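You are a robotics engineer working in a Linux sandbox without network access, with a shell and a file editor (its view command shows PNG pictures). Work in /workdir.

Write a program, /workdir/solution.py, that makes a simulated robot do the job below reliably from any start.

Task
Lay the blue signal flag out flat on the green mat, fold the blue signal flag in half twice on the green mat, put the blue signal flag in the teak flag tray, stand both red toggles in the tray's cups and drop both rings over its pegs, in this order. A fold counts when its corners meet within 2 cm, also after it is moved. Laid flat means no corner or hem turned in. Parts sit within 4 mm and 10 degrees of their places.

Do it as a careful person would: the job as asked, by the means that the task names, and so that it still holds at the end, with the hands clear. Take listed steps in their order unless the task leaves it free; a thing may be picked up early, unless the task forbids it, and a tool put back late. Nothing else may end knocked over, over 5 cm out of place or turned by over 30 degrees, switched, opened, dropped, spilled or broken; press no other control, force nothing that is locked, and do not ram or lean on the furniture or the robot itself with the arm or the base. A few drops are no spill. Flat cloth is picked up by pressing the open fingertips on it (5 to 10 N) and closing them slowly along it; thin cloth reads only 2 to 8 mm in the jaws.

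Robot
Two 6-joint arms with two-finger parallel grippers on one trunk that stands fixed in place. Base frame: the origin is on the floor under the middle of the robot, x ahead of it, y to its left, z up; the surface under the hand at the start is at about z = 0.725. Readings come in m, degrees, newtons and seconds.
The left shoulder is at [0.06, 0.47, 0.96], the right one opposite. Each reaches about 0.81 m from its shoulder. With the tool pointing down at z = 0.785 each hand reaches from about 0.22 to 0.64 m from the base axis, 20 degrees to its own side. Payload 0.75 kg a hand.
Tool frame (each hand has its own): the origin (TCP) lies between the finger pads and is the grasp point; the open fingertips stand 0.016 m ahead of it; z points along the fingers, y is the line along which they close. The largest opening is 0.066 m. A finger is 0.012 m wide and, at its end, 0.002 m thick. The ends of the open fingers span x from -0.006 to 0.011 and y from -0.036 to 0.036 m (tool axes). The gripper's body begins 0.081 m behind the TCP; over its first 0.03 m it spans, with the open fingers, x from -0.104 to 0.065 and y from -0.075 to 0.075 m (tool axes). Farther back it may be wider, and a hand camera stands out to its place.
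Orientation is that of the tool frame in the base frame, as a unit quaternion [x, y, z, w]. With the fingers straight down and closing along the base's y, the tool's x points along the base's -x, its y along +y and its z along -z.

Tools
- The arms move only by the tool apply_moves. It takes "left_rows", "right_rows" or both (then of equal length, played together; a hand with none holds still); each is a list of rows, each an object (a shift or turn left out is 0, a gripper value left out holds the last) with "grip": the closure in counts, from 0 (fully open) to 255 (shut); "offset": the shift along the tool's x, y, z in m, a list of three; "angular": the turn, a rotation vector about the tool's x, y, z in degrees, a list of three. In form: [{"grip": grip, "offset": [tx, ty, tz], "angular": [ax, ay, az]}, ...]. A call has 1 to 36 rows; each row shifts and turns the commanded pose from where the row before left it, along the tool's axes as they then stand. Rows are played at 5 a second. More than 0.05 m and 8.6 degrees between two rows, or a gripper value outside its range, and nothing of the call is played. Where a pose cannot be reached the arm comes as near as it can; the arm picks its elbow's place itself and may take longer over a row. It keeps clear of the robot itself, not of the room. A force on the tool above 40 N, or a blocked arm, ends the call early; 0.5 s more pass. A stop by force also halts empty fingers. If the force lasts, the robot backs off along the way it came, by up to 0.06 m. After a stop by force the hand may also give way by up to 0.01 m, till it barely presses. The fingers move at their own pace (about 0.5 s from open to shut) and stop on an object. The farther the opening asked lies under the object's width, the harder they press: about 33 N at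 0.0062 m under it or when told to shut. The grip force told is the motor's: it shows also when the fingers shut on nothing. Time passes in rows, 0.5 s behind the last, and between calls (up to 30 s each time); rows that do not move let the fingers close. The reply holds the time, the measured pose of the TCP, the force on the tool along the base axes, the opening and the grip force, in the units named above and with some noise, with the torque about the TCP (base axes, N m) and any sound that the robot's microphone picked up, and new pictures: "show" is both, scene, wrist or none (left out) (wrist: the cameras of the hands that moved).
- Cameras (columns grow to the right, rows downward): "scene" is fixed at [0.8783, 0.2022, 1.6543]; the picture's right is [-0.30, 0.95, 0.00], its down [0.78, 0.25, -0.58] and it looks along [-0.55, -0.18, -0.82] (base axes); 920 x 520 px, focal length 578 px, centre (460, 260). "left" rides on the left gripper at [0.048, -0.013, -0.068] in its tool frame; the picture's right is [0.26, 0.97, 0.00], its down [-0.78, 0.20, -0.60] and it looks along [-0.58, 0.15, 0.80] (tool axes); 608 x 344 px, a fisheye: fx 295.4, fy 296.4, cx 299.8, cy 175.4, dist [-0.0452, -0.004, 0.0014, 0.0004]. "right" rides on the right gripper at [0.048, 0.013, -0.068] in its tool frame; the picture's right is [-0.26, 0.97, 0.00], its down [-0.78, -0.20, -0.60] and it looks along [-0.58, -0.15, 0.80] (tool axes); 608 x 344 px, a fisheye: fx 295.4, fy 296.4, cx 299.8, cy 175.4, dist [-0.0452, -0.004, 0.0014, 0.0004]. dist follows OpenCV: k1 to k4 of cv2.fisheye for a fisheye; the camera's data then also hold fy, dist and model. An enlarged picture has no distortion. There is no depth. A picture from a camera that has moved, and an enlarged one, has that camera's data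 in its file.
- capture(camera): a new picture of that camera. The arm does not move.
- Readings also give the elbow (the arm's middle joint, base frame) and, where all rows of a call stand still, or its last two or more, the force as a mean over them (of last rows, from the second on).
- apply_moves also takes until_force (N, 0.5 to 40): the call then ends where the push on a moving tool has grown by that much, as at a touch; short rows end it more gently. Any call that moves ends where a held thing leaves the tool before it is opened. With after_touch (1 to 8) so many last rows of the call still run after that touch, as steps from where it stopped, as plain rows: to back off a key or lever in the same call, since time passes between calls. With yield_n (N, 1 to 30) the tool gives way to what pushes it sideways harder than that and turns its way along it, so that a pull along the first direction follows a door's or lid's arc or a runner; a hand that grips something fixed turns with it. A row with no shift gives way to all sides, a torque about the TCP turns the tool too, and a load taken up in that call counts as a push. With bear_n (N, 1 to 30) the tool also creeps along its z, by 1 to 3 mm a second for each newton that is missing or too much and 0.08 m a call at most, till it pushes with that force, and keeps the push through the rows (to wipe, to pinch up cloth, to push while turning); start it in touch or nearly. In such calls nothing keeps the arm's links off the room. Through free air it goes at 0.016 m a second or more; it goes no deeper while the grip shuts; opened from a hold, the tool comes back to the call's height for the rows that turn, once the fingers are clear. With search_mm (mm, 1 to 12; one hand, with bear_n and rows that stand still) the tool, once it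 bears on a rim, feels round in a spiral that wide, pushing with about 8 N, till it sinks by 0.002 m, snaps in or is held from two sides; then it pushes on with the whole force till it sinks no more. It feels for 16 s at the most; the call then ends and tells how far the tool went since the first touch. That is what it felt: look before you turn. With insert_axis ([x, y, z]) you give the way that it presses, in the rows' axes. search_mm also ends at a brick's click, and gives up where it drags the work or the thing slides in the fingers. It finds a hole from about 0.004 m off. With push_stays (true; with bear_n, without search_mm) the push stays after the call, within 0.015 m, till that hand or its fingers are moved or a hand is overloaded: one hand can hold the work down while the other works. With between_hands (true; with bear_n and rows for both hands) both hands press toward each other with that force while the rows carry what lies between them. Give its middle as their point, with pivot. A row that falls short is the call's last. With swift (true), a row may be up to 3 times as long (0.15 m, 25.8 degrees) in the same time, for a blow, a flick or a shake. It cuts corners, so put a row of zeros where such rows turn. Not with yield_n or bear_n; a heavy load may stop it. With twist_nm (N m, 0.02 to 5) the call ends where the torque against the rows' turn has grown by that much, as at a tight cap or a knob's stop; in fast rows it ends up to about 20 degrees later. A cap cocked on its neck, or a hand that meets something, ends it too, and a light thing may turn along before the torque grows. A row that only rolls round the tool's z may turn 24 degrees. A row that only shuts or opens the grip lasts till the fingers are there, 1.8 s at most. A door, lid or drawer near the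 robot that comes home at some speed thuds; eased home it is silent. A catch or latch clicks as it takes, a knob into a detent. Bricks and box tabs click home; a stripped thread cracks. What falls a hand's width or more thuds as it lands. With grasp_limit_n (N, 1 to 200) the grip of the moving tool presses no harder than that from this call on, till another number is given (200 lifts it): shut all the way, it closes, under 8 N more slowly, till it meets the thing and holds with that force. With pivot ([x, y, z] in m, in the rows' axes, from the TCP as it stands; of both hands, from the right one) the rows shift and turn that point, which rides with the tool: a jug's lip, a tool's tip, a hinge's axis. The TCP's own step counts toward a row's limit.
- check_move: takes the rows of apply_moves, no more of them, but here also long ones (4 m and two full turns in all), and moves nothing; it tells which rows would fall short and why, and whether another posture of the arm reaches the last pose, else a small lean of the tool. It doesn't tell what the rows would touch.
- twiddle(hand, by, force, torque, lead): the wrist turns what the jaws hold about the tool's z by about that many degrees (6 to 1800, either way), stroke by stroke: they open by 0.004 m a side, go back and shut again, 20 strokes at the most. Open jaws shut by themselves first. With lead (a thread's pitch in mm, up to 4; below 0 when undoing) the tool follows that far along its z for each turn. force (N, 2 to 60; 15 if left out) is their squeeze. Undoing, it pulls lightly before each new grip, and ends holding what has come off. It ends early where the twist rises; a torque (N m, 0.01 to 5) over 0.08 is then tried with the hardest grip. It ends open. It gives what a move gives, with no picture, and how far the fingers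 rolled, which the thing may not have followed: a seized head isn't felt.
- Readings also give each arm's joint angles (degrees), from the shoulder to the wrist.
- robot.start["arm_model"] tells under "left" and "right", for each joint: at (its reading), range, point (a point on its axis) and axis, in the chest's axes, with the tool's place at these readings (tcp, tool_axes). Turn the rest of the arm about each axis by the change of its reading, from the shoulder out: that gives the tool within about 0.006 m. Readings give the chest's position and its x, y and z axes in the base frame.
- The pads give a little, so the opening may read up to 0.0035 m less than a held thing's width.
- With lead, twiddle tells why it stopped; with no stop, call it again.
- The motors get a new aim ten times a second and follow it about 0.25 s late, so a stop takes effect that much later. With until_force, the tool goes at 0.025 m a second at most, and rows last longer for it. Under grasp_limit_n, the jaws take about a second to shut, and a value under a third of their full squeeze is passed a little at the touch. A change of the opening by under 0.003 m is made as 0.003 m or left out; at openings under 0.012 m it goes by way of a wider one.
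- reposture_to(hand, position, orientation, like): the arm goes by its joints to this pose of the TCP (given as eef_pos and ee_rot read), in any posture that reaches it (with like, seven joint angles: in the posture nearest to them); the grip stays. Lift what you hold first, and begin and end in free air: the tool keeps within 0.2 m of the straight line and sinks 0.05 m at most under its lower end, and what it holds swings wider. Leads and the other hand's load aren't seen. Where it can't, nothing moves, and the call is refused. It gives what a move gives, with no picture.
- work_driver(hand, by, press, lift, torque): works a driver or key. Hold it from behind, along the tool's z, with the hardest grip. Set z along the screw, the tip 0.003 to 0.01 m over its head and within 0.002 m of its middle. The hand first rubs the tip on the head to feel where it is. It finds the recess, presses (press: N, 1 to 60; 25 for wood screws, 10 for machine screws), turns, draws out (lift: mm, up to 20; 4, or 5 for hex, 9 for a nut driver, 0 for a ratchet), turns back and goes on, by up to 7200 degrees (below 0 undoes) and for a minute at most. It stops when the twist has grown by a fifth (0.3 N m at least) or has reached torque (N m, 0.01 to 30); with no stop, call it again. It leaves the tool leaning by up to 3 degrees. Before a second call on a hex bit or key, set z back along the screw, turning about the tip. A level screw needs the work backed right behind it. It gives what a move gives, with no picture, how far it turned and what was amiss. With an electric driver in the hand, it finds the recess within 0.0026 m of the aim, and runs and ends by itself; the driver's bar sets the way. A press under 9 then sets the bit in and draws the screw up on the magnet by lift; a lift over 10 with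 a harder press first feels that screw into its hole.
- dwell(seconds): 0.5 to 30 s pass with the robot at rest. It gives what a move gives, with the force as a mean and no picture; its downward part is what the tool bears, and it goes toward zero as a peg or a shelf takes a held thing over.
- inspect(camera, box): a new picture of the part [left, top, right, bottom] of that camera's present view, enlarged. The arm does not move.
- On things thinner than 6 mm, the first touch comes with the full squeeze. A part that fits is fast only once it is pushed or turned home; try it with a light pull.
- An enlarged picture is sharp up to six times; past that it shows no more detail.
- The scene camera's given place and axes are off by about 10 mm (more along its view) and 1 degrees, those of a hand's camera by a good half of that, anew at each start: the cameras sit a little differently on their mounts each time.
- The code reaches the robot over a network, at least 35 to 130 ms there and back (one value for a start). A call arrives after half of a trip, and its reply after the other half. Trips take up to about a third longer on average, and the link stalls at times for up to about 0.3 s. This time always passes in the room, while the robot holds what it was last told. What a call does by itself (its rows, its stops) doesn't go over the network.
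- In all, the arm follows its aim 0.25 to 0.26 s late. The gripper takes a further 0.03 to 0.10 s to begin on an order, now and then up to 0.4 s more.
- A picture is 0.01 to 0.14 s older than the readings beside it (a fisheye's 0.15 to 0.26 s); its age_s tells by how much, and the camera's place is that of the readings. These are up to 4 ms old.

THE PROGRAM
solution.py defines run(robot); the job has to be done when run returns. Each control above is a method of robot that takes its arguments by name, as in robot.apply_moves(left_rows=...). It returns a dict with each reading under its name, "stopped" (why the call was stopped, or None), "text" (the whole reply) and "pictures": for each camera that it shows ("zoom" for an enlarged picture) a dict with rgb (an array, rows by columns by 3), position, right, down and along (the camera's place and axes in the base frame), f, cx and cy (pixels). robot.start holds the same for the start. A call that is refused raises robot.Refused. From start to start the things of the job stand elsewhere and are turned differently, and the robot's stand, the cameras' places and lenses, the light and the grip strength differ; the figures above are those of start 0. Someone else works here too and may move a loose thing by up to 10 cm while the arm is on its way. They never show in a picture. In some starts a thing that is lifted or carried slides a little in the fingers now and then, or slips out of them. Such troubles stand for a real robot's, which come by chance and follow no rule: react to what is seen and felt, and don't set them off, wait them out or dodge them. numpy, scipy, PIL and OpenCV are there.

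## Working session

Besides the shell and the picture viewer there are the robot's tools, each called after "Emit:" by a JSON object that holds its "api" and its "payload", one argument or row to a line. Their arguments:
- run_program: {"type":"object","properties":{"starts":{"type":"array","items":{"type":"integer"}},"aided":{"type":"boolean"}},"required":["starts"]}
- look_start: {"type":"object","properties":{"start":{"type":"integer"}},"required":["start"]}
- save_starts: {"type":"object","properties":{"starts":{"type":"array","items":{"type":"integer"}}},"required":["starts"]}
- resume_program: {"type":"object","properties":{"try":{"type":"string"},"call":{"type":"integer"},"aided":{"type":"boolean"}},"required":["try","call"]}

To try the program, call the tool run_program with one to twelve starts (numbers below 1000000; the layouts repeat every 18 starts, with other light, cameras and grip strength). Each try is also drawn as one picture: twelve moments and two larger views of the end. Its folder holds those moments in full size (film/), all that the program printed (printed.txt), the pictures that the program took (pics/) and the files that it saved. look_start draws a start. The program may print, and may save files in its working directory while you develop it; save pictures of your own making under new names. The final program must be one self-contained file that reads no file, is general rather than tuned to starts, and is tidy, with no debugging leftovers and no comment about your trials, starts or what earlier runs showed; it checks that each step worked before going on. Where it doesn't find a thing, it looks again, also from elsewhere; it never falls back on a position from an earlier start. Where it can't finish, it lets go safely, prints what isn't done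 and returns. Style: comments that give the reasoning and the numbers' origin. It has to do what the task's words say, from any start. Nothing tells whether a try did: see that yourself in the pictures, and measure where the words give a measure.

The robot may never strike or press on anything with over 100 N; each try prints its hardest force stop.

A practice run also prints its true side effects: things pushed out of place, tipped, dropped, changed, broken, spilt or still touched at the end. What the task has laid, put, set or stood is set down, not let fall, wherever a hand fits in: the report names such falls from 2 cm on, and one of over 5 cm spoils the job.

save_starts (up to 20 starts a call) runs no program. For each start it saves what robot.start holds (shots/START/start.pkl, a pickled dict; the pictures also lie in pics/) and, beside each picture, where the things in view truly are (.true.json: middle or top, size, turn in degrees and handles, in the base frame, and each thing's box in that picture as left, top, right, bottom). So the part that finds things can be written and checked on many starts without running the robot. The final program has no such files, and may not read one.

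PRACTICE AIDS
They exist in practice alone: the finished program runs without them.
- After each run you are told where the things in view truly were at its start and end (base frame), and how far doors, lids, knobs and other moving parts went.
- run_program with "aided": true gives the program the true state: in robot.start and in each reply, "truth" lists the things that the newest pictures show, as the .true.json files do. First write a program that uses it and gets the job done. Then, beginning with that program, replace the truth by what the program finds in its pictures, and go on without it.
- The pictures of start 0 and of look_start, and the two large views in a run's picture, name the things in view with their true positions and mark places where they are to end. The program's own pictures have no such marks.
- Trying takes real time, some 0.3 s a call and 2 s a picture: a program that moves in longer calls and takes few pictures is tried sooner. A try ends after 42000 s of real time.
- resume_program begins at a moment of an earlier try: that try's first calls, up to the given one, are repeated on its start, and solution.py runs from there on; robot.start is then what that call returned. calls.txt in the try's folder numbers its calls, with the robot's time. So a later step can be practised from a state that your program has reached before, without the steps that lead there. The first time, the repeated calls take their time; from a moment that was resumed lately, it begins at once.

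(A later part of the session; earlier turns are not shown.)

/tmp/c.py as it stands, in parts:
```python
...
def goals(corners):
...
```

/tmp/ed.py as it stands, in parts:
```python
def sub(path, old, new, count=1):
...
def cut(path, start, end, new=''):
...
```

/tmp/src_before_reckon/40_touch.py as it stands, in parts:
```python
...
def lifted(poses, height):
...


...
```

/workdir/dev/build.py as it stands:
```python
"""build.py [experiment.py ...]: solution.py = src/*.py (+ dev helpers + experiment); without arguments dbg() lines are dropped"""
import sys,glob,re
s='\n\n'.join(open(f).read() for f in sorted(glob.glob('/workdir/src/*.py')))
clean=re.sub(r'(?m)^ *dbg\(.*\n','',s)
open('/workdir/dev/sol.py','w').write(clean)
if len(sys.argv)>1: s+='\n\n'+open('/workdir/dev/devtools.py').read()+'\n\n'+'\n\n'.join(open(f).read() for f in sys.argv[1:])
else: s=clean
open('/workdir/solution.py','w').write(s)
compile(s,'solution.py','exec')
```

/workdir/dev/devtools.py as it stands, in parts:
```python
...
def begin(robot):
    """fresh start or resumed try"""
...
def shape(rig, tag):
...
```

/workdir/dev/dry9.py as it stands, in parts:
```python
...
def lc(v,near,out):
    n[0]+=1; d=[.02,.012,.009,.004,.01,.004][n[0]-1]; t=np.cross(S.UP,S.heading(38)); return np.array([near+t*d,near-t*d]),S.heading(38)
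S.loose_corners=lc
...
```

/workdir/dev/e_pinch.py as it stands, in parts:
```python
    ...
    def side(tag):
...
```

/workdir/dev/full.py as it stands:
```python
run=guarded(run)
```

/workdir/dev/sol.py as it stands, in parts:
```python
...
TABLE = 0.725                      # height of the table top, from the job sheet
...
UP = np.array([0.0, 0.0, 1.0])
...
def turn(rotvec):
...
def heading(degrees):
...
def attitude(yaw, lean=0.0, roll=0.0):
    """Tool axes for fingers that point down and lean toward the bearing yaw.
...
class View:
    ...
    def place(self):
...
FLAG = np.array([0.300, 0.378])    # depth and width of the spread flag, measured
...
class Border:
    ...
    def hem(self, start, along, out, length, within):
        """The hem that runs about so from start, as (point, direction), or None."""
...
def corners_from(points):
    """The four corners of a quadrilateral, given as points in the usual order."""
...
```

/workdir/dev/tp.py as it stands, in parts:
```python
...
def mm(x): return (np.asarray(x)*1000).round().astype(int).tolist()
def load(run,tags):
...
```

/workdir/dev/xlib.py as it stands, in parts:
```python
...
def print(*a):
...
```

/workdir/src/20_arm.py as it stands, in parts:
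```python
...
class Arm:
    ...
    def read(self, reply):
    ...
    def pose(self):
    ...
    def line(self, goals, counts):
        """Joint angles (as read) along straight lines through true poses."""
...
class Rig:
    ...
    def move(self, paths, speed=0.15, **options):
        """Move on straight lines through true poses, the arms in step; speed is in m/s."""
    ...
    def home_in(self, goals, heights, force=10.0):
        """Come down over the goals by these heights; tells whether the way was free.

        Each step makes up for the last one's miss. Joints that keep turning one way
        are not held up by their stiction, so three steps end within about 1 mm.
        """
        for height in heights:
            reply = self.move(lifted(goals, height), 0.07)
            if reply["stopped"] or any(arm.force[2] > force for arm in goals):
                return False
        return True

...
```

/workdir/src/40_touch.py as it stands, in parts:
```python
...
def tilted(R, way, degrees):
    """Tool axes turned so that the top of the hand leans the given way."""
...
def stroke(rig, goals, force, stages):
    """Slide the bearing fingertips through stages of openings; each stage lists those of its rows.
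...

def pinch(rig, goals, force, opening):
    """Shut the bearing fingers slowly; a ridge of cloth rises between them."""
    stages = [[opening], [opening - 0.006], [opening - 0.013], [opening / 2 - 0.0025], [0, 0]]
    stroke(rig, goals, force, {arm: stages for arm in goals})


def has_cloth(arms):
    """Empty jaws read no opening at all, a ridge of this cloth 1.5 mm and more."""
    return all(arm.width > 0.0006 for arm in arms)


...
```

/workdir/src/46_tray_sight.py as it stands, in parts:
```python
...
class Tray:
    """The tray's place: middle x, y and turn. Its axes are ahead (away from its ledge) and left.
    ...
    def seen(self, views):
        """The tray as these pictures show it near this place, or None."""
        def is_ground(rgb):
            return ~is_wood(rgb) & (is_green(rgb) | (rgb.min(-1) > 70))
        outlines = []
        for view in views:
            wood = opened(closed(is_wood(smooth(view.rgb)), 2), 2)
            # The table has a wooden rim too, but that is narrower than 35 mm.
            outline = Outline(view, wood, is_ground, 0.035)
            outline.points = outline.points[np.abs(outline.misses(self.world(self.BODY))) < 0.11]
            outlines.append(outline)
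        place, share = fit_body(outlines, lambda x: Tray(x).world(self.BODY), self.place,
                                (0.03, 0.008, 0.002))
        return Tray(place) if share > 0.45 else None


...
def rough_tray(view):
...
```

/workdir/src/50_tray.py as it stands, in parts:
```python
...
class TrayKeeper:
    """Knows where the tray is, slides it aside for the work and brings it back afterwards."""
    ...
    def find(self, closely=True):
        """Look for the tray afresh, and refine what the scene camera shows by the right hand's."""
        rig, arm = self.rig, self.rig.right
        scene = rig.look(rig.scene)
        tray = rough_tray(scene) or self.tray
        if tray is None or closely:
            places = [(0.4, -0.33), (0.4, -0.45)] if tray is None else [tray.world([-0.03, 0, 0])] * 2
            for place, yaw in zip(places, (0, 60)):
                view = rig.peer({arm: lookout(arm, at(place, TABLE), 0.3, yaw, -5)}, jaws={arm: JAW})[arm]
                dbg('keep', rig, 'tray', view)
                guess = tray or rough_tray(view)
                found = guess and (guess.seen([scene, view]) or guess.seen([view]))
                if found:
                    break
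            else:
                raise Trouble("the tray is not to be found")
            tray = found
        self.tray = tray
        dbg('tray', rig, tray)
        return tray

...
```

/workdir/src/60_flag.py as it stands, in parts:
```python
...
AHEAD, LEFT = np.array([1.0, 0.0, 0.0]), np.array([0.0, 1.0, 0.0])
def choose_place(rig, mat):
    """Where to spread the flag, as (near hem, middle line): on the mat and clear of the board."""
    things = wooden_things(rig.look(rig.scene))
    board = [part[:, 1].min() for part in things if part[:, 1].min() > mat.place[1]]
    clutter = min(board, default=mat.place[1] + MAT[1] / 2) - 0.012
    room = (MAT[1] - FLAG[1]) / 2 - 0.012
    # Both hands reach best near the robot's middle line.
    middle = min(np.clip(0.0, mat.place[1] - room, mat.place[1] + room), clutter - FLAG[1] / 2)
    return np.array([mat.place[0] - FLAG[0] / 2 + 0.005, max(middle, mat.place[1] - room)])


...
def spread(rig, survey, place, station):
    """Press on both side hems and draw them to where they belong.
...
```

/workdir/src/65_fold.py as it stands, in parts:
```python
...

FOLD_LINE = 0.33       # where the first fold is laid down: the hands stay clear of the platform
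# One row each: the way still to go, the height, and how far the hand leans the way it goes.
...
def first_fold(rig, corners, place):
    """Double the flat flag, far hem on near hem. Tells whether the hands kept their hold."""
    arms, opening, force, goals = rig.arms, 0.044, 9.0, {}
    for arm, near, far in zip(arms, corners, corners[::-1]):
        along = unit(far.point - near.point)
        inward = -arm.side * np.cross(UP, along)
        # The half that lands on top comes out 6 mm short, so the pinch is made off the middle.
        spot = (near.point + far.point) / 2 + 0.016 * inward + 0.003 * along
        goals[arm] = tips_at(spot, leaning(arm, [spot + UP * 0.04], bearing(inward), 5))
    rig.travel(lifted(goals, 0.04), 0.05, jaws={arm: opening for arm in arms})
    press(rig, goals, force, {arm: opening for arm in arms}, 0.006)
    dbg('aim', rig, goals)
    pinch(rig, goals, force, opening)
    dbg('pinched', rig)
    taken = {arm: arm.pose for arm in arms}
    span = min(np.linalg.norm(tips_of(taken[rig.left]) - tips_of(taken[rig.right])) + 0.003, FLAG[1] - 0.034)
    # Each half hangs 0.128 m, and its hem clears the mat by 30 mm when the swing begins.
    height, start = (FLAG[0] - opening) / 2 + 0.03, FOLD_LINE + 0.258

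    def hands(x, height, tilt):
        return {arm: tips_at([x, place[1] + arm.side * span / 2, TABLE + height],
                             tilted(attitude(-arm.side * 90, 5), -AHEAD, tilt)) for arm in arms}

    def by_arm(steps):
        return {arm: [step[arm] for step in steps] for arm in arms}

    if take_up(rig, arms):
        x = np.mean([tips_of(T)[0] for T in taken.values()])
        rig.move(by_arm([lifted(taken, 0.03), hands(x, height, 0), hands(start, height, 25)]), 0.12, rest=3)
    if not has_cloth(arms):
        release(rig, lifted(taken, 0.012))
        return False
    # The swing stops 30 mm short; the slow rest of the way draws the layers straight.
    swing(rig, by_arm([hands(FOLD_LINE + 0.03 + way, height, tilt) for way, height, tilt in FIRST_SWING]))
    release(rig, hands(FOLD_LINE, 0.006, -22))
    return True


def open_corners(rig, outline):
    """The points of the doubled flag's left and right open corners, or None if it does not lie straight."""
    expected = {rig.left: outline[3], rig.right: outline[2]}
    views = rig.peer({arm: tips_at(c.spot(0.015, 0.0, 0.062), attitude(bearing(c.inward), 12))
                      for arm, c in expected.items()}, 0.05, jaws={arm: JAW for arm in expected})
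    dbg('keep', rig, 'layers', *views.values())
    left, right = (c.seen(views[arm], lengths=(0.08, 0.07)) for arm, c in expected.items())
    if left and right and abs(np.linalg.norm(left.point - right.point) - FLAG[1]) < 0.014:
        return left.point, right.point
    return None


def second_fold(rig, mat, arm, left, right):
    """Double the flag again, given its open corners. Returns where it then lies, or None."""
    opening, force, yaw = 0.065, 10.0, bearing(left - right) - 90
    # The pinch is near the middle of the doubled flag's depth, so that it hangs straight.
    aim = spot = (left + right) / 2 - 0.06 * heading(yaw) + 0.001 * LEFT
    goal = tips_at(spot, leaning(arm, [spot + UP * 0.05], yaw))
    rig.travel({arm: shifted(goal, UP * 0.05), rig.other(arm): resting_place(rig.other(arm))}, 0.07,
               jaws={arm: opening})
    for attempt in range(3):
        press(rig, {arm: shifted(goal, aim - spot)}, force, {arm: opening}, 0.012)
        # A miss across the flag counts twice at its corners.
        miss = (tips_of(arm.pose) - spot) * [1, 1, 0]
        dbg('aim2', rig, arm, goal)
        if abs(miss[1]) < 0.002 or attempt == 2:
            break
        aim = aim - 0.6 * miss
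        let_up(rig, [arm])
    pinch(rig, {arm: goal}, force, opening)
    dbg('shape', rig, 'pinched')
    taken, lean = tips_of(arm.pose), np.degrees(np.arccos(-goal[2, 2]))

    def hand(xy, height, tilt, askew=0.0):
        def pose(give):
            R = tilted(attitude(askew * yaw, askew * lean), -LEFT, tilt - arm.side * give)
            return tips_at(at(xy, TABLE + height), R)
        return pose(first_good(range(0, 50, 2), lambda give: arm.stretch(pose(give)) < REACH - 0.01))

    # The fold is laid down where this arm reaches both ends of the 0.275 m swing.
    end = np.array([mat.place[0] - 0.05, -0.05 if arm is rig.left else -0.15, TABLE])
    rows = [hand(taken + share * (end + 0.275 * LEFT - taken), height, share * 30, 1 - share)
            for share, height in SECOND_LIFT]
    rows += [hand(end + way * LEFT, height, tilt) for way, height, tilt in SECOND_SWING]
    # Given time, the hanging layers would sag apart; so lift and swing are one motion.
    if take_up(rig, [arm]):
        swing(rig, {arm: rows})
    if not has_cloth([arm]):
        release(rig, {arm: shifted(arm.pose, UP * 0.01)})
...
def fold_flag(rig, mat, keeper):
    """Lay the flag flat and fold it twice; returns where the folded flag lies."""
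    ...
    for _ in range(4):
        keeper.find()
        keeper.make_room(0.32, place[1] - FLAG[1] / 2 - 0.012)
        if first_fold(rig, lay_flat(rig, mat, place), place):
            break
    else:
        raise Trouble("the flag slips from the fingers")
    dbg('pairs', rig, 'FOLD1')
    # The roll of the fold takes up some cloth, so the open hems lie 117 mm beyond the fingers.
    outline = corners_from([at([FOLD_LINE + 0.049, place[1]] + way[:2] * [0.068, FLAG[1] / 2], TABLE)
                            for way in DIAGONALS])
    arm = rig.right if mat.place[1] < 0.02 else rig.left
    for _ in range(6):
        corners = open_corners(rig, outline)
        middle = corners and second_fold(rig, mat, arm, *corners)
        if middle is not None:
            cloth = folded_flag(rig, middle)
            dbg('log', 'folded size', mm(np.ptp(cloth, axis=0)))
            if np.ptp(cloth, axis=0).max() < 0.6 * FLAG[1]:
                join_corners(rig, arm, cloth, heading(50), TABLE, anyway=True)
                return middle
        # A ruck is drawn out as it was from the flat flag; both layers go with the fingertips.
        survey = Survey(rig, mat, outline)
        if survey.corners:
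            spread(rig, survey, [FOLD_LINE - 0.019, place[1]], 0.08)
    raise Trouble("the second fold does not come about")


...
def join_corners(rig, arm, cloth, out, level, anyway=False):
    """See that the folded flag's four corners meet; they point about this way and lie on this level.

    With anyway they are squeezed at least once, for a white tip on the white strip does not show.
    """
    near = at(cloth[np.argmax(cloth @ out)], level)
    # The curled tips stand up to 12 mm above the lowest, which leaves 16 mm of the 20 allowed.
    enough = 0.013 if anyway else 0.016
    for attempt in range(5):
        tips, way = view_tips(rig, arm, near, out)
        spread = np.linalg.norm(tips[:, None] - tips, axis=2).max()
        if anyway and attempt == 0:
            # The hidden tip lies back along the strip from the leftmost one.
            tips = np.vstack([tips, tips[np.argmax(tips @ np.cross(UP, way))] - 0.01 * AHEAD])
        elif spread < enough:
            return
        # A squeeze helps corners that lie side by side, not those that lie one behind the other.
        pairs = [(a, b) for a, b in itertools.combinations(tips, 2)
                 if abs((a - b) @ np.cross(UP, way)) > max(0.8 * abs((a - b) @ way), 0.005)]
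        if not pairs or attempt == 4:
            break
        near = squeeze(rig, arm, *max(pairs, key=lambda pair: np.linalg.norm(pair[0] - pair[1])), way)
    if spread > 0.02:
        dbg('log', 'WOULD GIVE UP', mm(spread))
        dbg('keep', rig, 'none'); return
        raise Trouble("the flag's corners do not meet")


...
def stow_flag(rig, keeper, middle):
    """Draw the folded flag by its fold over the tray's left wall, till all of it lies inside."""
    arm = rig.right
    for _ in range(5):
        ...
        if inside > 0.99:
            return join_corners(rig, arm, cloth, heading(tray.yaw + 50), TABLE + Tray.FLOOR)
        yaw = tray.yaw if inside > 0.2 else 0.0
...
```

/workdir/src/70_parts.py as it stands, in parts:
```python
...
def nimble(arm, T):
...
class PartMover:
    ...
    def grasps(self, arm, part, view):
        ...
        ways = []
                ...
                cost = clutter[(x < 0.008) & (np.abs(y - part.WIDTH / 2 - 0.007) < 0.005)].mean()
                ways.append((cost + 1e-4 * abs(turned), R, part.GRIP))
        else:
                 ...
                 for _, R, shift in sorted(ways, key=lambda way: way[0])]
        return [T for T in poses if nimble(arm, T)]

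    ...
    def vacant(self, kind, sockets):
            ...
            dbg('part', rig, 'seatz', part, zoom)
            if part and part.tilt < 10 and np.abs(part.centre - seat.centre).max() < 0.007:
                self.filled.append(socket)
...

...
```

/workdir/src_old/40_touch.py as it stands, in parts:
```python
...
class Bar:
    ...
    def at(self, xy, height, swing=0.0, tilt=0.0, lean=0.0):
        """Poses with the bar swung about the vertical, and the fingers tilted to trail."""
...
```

View /workdir/dev/m.png

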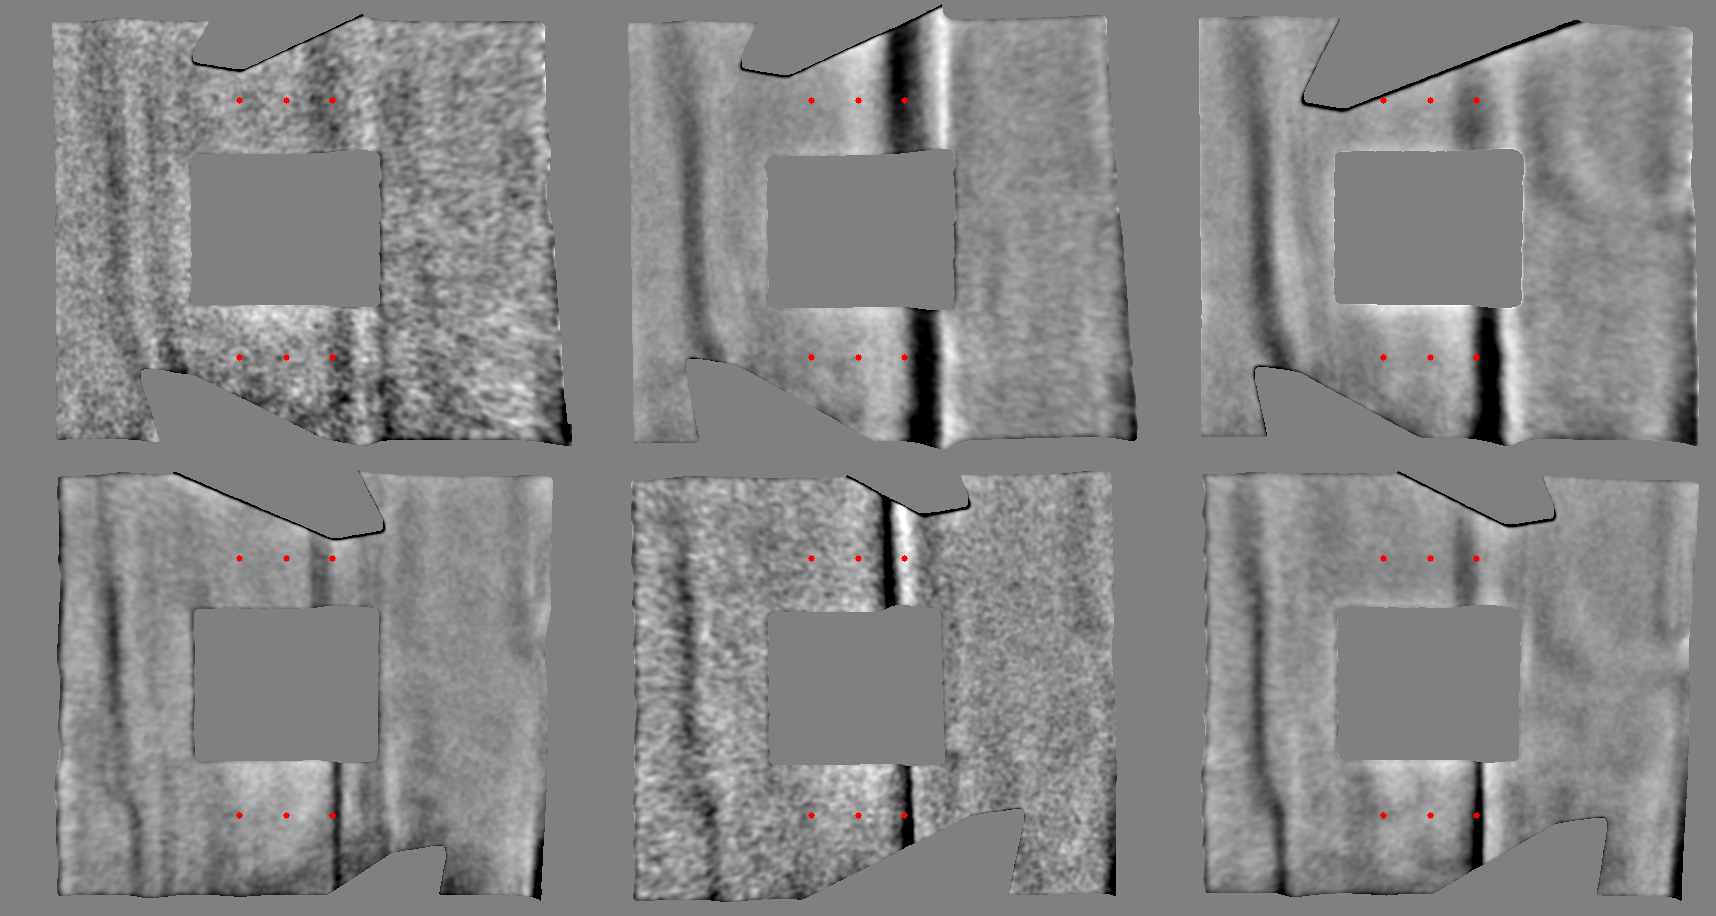

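```bash
cd /workdir; python3 dev/mont.py 3 640 runs/051_start245/s*[0-9]s.jpg
```

```text
(no output)
```

View /workdir/dev/m.png

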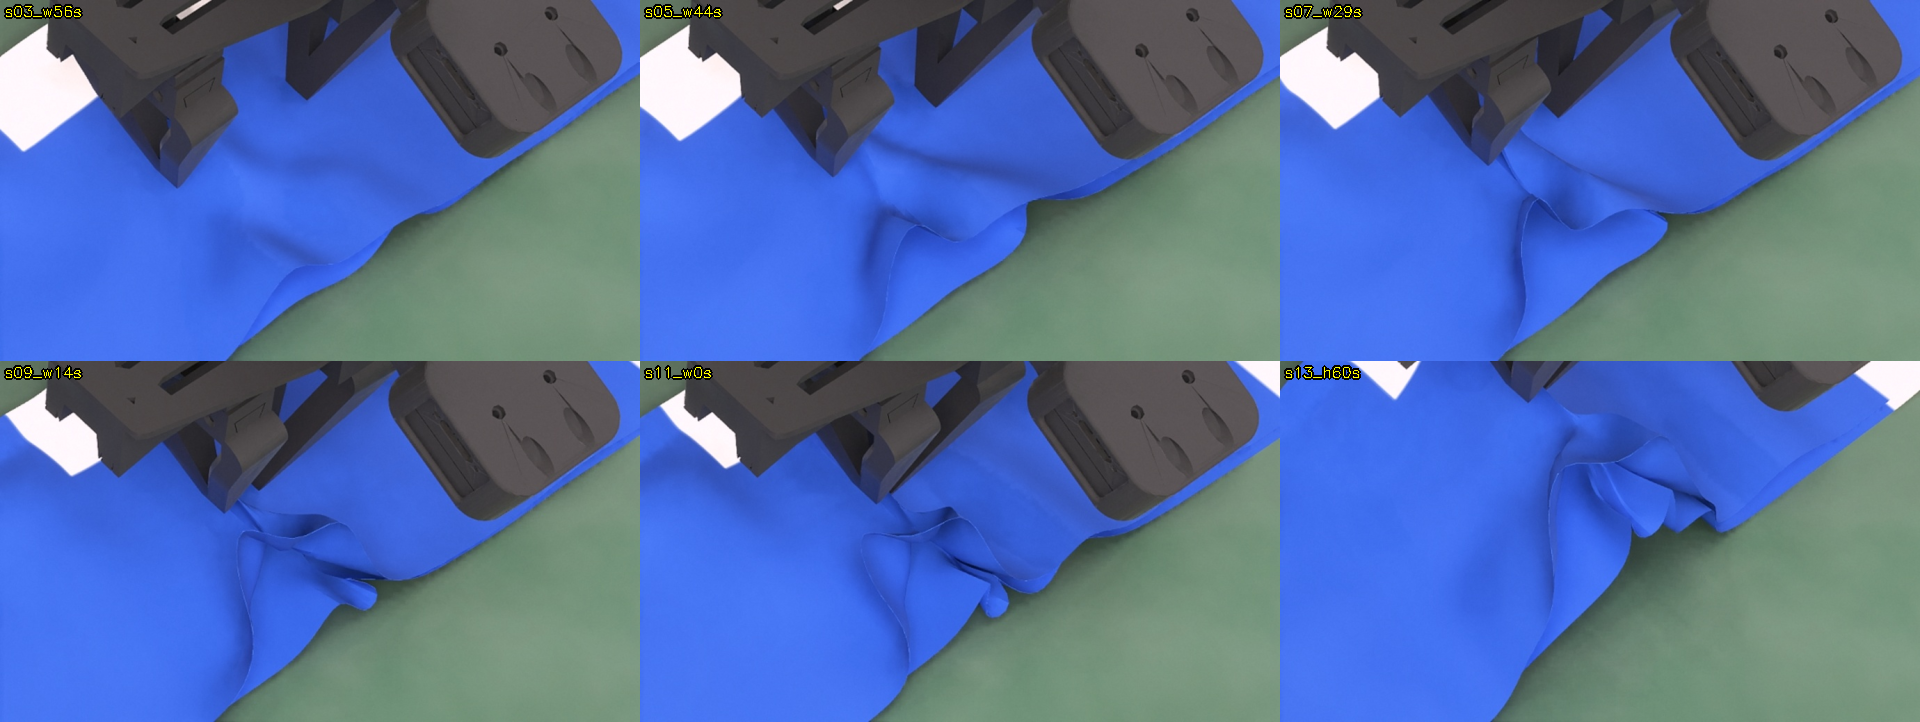

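```bash
cd /workdir; rm -rf src_old5; cp -r src src_old5; cat /tmp/ed.py; python3 - <<'E'
import json
print([(L,[round(v*1000) for v in [t for t in json.load(open(f'/workdir/shots/{L}/pics/000_scene.true.json'))['things'] if t['name']=='green mat'][0]['top'][:2]]) for L in range(18)])
E
grep -h -A12 'inside 1\|inside 0.99' runs/047_start{235,239,246,249}/log.txt | grep -v 'stroke\|fit\|seatz\|V tray\|   P \|   G \|   A ' | cut -c1-170
```

```text
def sub(path, old, new, count=1):
    s=open(path).read()
    assert s.count(old)>=1, (path, old[:60])
    open(path,'w').write(s.replace(old,new,count))
def cut(path, start, end, new=''):
    s=open(path).read(); i=s.index(start); j=s.index(end,i) if end else len(s)
    open(path,'w').write(s[:i]+new+s[j:])
[(0, [415, 5]), (1, [465, -45]), (2, [415, 55]), (3, [415, -45]), (4, [415, -45]), (5, [415, -45]), (6, [415, -45]), (7, [415, 55]), (8, [415, -45]), (9, [415, 55]), (10, [415, -45]), (11, [415, 55]), (12, [415, 105]), (13, [415, -45]), (14, [465, -95]), (15, [415, -45]), (16, [415, 105]), (17, [415, -45])]
   bundle [508, -450] inside 1.0
Q seen    t180 MAX 16 H 15 at [577,-407] [[2,-4,21],[2,-3,9],[6,2,10],[-9,4,12]] top 0.779 w65.8 w66.0 
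   tips [[-2, 11], [7, -1]] spread 15 way 29 near off [-9, -11] true [[2, -4], [2, -3], [6, 2], [-9, 4]]
Q STOWED  t183 MAX 16 H 15 at [577,-407] [[2,-4,21],[2,-3,9],[6,2,10],[-9,4,12]] top 0.779 w65.8 w66.0 
--
   bundle [416, -437] inside 1.0
Q seen    t160 MAX 20 H 19 at [478,-374] [[-1,3,18],[5,-3,15],[8,-2,15],[-11,2,21]] top 0.762 w65.9 w65.9 
   tips [[1, 6], [9, 0]] spread 10 way 43 near off [4, -5] true [[-1, 3], [5, -3], [8, -2], [-11, 2]]
Q STOWED  t163 MAX 20 H 19 at [478,-374] [[-1,3,18],[5,-3,15],[8,-2,15],[-11,2,21]] top 0.762 w65.9 w65.9 
--
   bundle [424, -360] inside 1.0
Q seen    t170 MAX 24 H 18 at [481,-300] [[8,0,9],[-4,8,17],[2,2,7],[-6,-10,26]] top 0.768 w66.0 w65.5 
   tips [[2, 13], [12, 1]] spread 16 way 40 near off [-1, -21] true [[8, 0], [-4, 8], [2, 2], [-6, -10]]
Q STOWED  t172 MAX 24 H 18 at [481,-300] [[8,0,9],[-4,8,17],[2,2,7],[-6,-10,26]] top 0.768 w66.0 w65.5 
--
   bundle [425, -491] inside 1.0
Q seen    t167 MAX 20 H 11 at [499,-441] [[-1,-2,26],[2,-2,10],[4,-2,8],[-5,5,24]] top 0.77 w65.8 w66.0 
   tips [[0, 10], [4, 4], [-1, -3]] spread 12 way 29 near off [-12, -15] true [[-1, -2], [2, -2], [4, -2], [-5, 5]]
Q STOWED  t169 MAX 20 H 11 at [499,-441] [[-1,-2,26],[2,-2,10],[4,-2,8],[-5,5,24]] top 0.77 w65.8 w66.0 
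```

```bash
cd /workdir; python3 - <<'E'
exec(open('/tmp/ed.py').read())
F='src/65_fold.py'
sub(F,'''FOLD_LINE = 0.33       # where the first fold is laid down: the hands stay clear of the platform''',
'''# The near right and far left corners are creased and curl toward the flag's upper side. With the
# near half laid on top, and then the left half, both curl downward and are pressed flat.
FOLD_LINE = 0.48       # where the first fold is laid down: the hanging cloth clears the platform
DOUBLED = 0.117        # the fold's roll takes up some cloth, so the open hems lie only this far from that line''')
sub(F,'"""Double the flat flag, far hem on near hem.','"""Double the flat flag, near hem on far hem.')
sub(F,'0.016 * inward + 0.003 * along','0.016 * inward + 0.001 * along')
sub(F,'/ 2 + 0.03, FOLD_LINE + 0.258','/ 2 + 0.03, FOLD_LINE - 0.258')
sub(F,'tilted(attitude(-arm.side * 90, 5), -AHEAD, tilt))','tilted(attitude(-arm.side * 90, 5), AHEAD, tilt))')
sub(F,'hands(FOLD_LINE + 0.03 + way, height, tilt)','hands(FOLD_LINE - 0.03 - way, height, tilt)')
sub(F,'expected = {rig.left: outline[3], rig.right: outline[2]}','expected = {rig.left: outline[0], rig.right: outline[1]}')
sub(F,'(left + right) / 2 - 0.06 * heading(yaw)','(left + right) / 2 + 0.06 * heading(yaw)')
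sub(F,'end = np.array([mat.place[0] - 0.05, -0.05','end = np.array([mat.place[0] - 0.03, -0.05')
sub(F,'''    # The roll of the fold takes up some cloth, so the open hems lie 117 mm beyond the fingers.
    outline = corners_from([at([FOLD_LINE + 0.049, place[1]]''','''    outline = corners_from([at([FOLD_LINE - DOUBLED + 0.068, place[1]]''')
sub(F,'join_corners(rig, arm, cloth, heading(50), TABLE','join_corners(rig, arm, cloth, heading(130), TABLE')
sub(F,'spread(rig, survey, [FOLD_LINE - 0.019, place[1]], 0.08)','spread(rig, survey, [FOLD_LINE - DOUBLED, place[1]], 0.055)')
sub(F,'tips[np.argmax(tips @ np.cross(UP, way))] - 0.01 * AHEAD]','tips[np.argmin(tips @ np.cross(UP, way))] + 0.01 * AHEAD]')
sub(F,'heading(tray.yaw + 50), TABLE','heading(tray.yaw + 130), TABLE')
sub(F,'    pinch(rig, {arm: goal}, force, opening)\n','    pinch(rig, {arm: goal}, force, opening, slowly=True)\n')
sub(F,'arm = rig.right if mat.place[1] < 0.02 else rig.left','arm = rig.right if place[1] < 0 else rig.left')
sub('src/60_flag.py','''    # Both hands reach best near the robot's middle line.
    middle = min(np.clip(0.0, mat.place[1] - room, mat.place[1] + room), clutter - FLAG[1] / 2)''',
'''    # Both hands reach best near the robot's middle line, but one of them has to reach the flag's middle.
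    best = 0.03 if mat.place[1] > 0.02 else -0.03
    middle = min(np.clip(best, mat.place[1] - room, mat.place[1] + room), clutter - FLAG[1] / 2)''')
cut('src/40_touch.py','def pinch(','def has_cloth','''def pinch(rig, goals, force, opening, slowly=False):
    """Shut the bearing fingers; a ridge of cloth rises between them."""
    stages = [[opening], [opening - 0.006], [opening - 0.013], [opening / 2 - 0.0025], [0, 0]]
    if slowly:
        # The gripper takes no smaller steps than 3 mm, and none at all under 12 mm.
        stages = [[opening]] + np.array_split(np.arange(opening, 0.012, -0.0033)[1:], 4) + [[0, 0, 0]]
    stroke(rig, goals, force, {arm: stages for arm in goals})


''')
# ---- parts
A='src/20_arm.py'
sub(A,'''        for height in heights:
            reply = self.move(lifted(goals, height), 0.07)
            if reply["stopped"] or any(arm.force[2] > force for arm in goals):
                return False
        return True''','''        for step, height in enumerate(list(heights) + [heights[-1]] * 2):
            if step >= len(heights) and all(arm.pose[2, 3] < T[2, 3] + height + 0.0025 for arm, T in goals.items()):
                break
            reply = self.move(lifted(goals, height), 0.07)
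            if reply["stopped"] or any(arm.force[2] > force for arm in goals):
                return False
        return True''')
sub(A,'''are not held up by their stiction, so three steps end within about 1 mm.''','''are not held up by their stiction, so three steps mostly end within 1 mm;
        if the hand is still too high, the last one is made again.''')
T='src/46_tray_sight.py'
sub(T,'        return Tray(place) if share > 0.45 else None','''        # Its outline is nearly square, so a fit may slip round by a quarter turn.
        return Tray(place) if share > 0.45 and abs(place[2] - self.place[2]) < np.radians(40) else None''')
sub('src/50_tray.py','''                guess = tray or rough_tray(view)
                found = guess and (guess.seen([scene, view]) or guess.seen([view]))
                if found:''','''                guesses = filter(None, (tray, self.tray, rough_tray(view)))
                found = next(filter(None, (guess.seen(views) for guess in guesses
                                           for views in ([scene, view], [view]))), None)
                if found:''')
P='src/70_parts.py'
sub(P,'''                ways.append((cost + 1e-4 * abs(turned), R, part.GRIP))''','''                # The hand leans only where it has to: away from the platform, or toward a far part.
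                ways += [(cost + 1e-4 * abs(turned) + 2e-3 * abs(lean), R @ turn([0, -np.radians(lean), 0]), part.GRIP)
                         for lean in (0, -7, 7, -14, 14, -21, 21)]''')
sub(P,'''        return [T for T in poses if nimble(arm, T)]''','''        return list(itertools.islice((T for T in poses if nimble(arm, T)), 8))''')
sub(P,'''            if part and part.tilt < 10 and np.abs(part.centre - seat.centre).max() < 0.007:''','''            # A part that is not in its place stands at least 21 mm beside it or 13 mm too high.
            if part and part.tilt < 10 and np.all(np.abs(part.centre - seat.centre) < [0.012, 0.012, 0.008]):''')
E
python3 - <<'E'
exec(open('/workdir/dev/tp.py').read())
R=attitude(30); print(np.abs(R@turn([0,-np.radians(14),0])-attitude(30,14)).max(), np.abs(R@turn([0,np.radians(14),0])-attitude(30,14)).max())
print([np.round(s*1000,1) for s in np.array_split(np.arange(0.065, 0.012, -0.0033)[1:], 4)])
E
cat > dev/e_flag.py <<'E'
@guarded
def run(robot):
    rig,mat=begin(robot)
    keeper=TrayKeeper(rig)
    middle=fold_flag(rig,mat,keeper)
    stow_flag(rig,keeper,middle)
    shape(rig,'STOWED')
E
python3 dev/build.py dev/full.py; for L in 0 1 12 14; do python3 dev/dry9.py $L 2>&1 | cut -c1-170 | head -24; done
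```

```text
1.1102230246251565e-16 0.4838437911993354
[array([61.7, 58.4, 55.1, 51.8]), array([48.5, 45.2, 41.9, 38.6]), array([35.3, 32. , 28.7, 25.4]), array([22.1, 18.8, 15.5, 12.2])]
All done.
0 0.415 0.005 210.7999999999961
   squeeze 53 out 38 yaw 48 lean 10
   squeeze 30 out 38 yaw 38 lean 10
   squeeze 26 out 38 yaw 38 lean 10
   squeeze 26 out 38 yaw 38 lean 10

All done.
1 0.465 -0.045 213.19999999999595
   squeeze 53 out 38 yaw 48 lean 10
   squeeze 30 out 38 yaw 38 lean 10
   squeeze 26 out 38 yaw 38 lean 10
   squeeze 26 out 38 yaw 38 lean 10

All done.
12 0.415 0.105 208.9999999999962
   squeeze 53 out 38 yaw -132 lean 10
   squeeze 30 out 38 yaw -142 lean 10
   squeeze 26 out 38 yaw -142 lean 10
   squeeze 26 out 38 yaw 38 lean 10

All done.
14 0.465 -0.095 213.99999999999588
   squeeze 53 out 38 yaw 48 lean 10
   squeeze 30 out 38 yaw 38 lean 10
   squeeze 26 out 38 yaw 38 lean 10
   squeeze 26 out 38 yaw 38 lean 10
```

```bash
cd /workdir; sed -i 's/heading(38)/heading(142)/g' dev/dry9.py; for L in 0 1 12 14; do python3 dev/dry9.py $L 2>&1 | cut -c1-170 | head -12; done; python3 dev/build.py dev/e_flag.py
```

```text
All done.
0 0.415 0.005 192.99999999999702
   squeeze 53 out 142 yaw 132 lean 10
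   squeeze 30 out 142 yaw 142 lean 10
   squeeze 26 out 142 yaw 142 lean 10
   squeeze 26 out 142 yaw 142 lean 10

All done.
1 0.465 -0.045 194.79999999999688
   squeeze 53 out 142 yaw 132 lean 10
   squeeze 30 out 142 yaw 142 lean 10
   squeeze 26 out 142 yaw 142 lean 10
   squeeze 26 out 142 yaw 142 lean 10

All done.
12 0.415 0.105 191.19999999999715
   squeeze 53 out 142 yaw -48 lean 10
   squeeze 30 out 142 yaw -38 lean 10
   squeeze 26 out 142 yaw -38 lean 10
   squeeze 26 out 142 yaw 142 lean 10

All done.
14 0.465 -0.095 195.59999999999684
   squeeze 53 out 142 yaw 132 lean 10
   squeeze 30 out 142 yaw 142 lean 10
   squeeze 26 out 142 yaw 142 lean 10
   squeeze 26 out 142 yaw 142 lean 10
```

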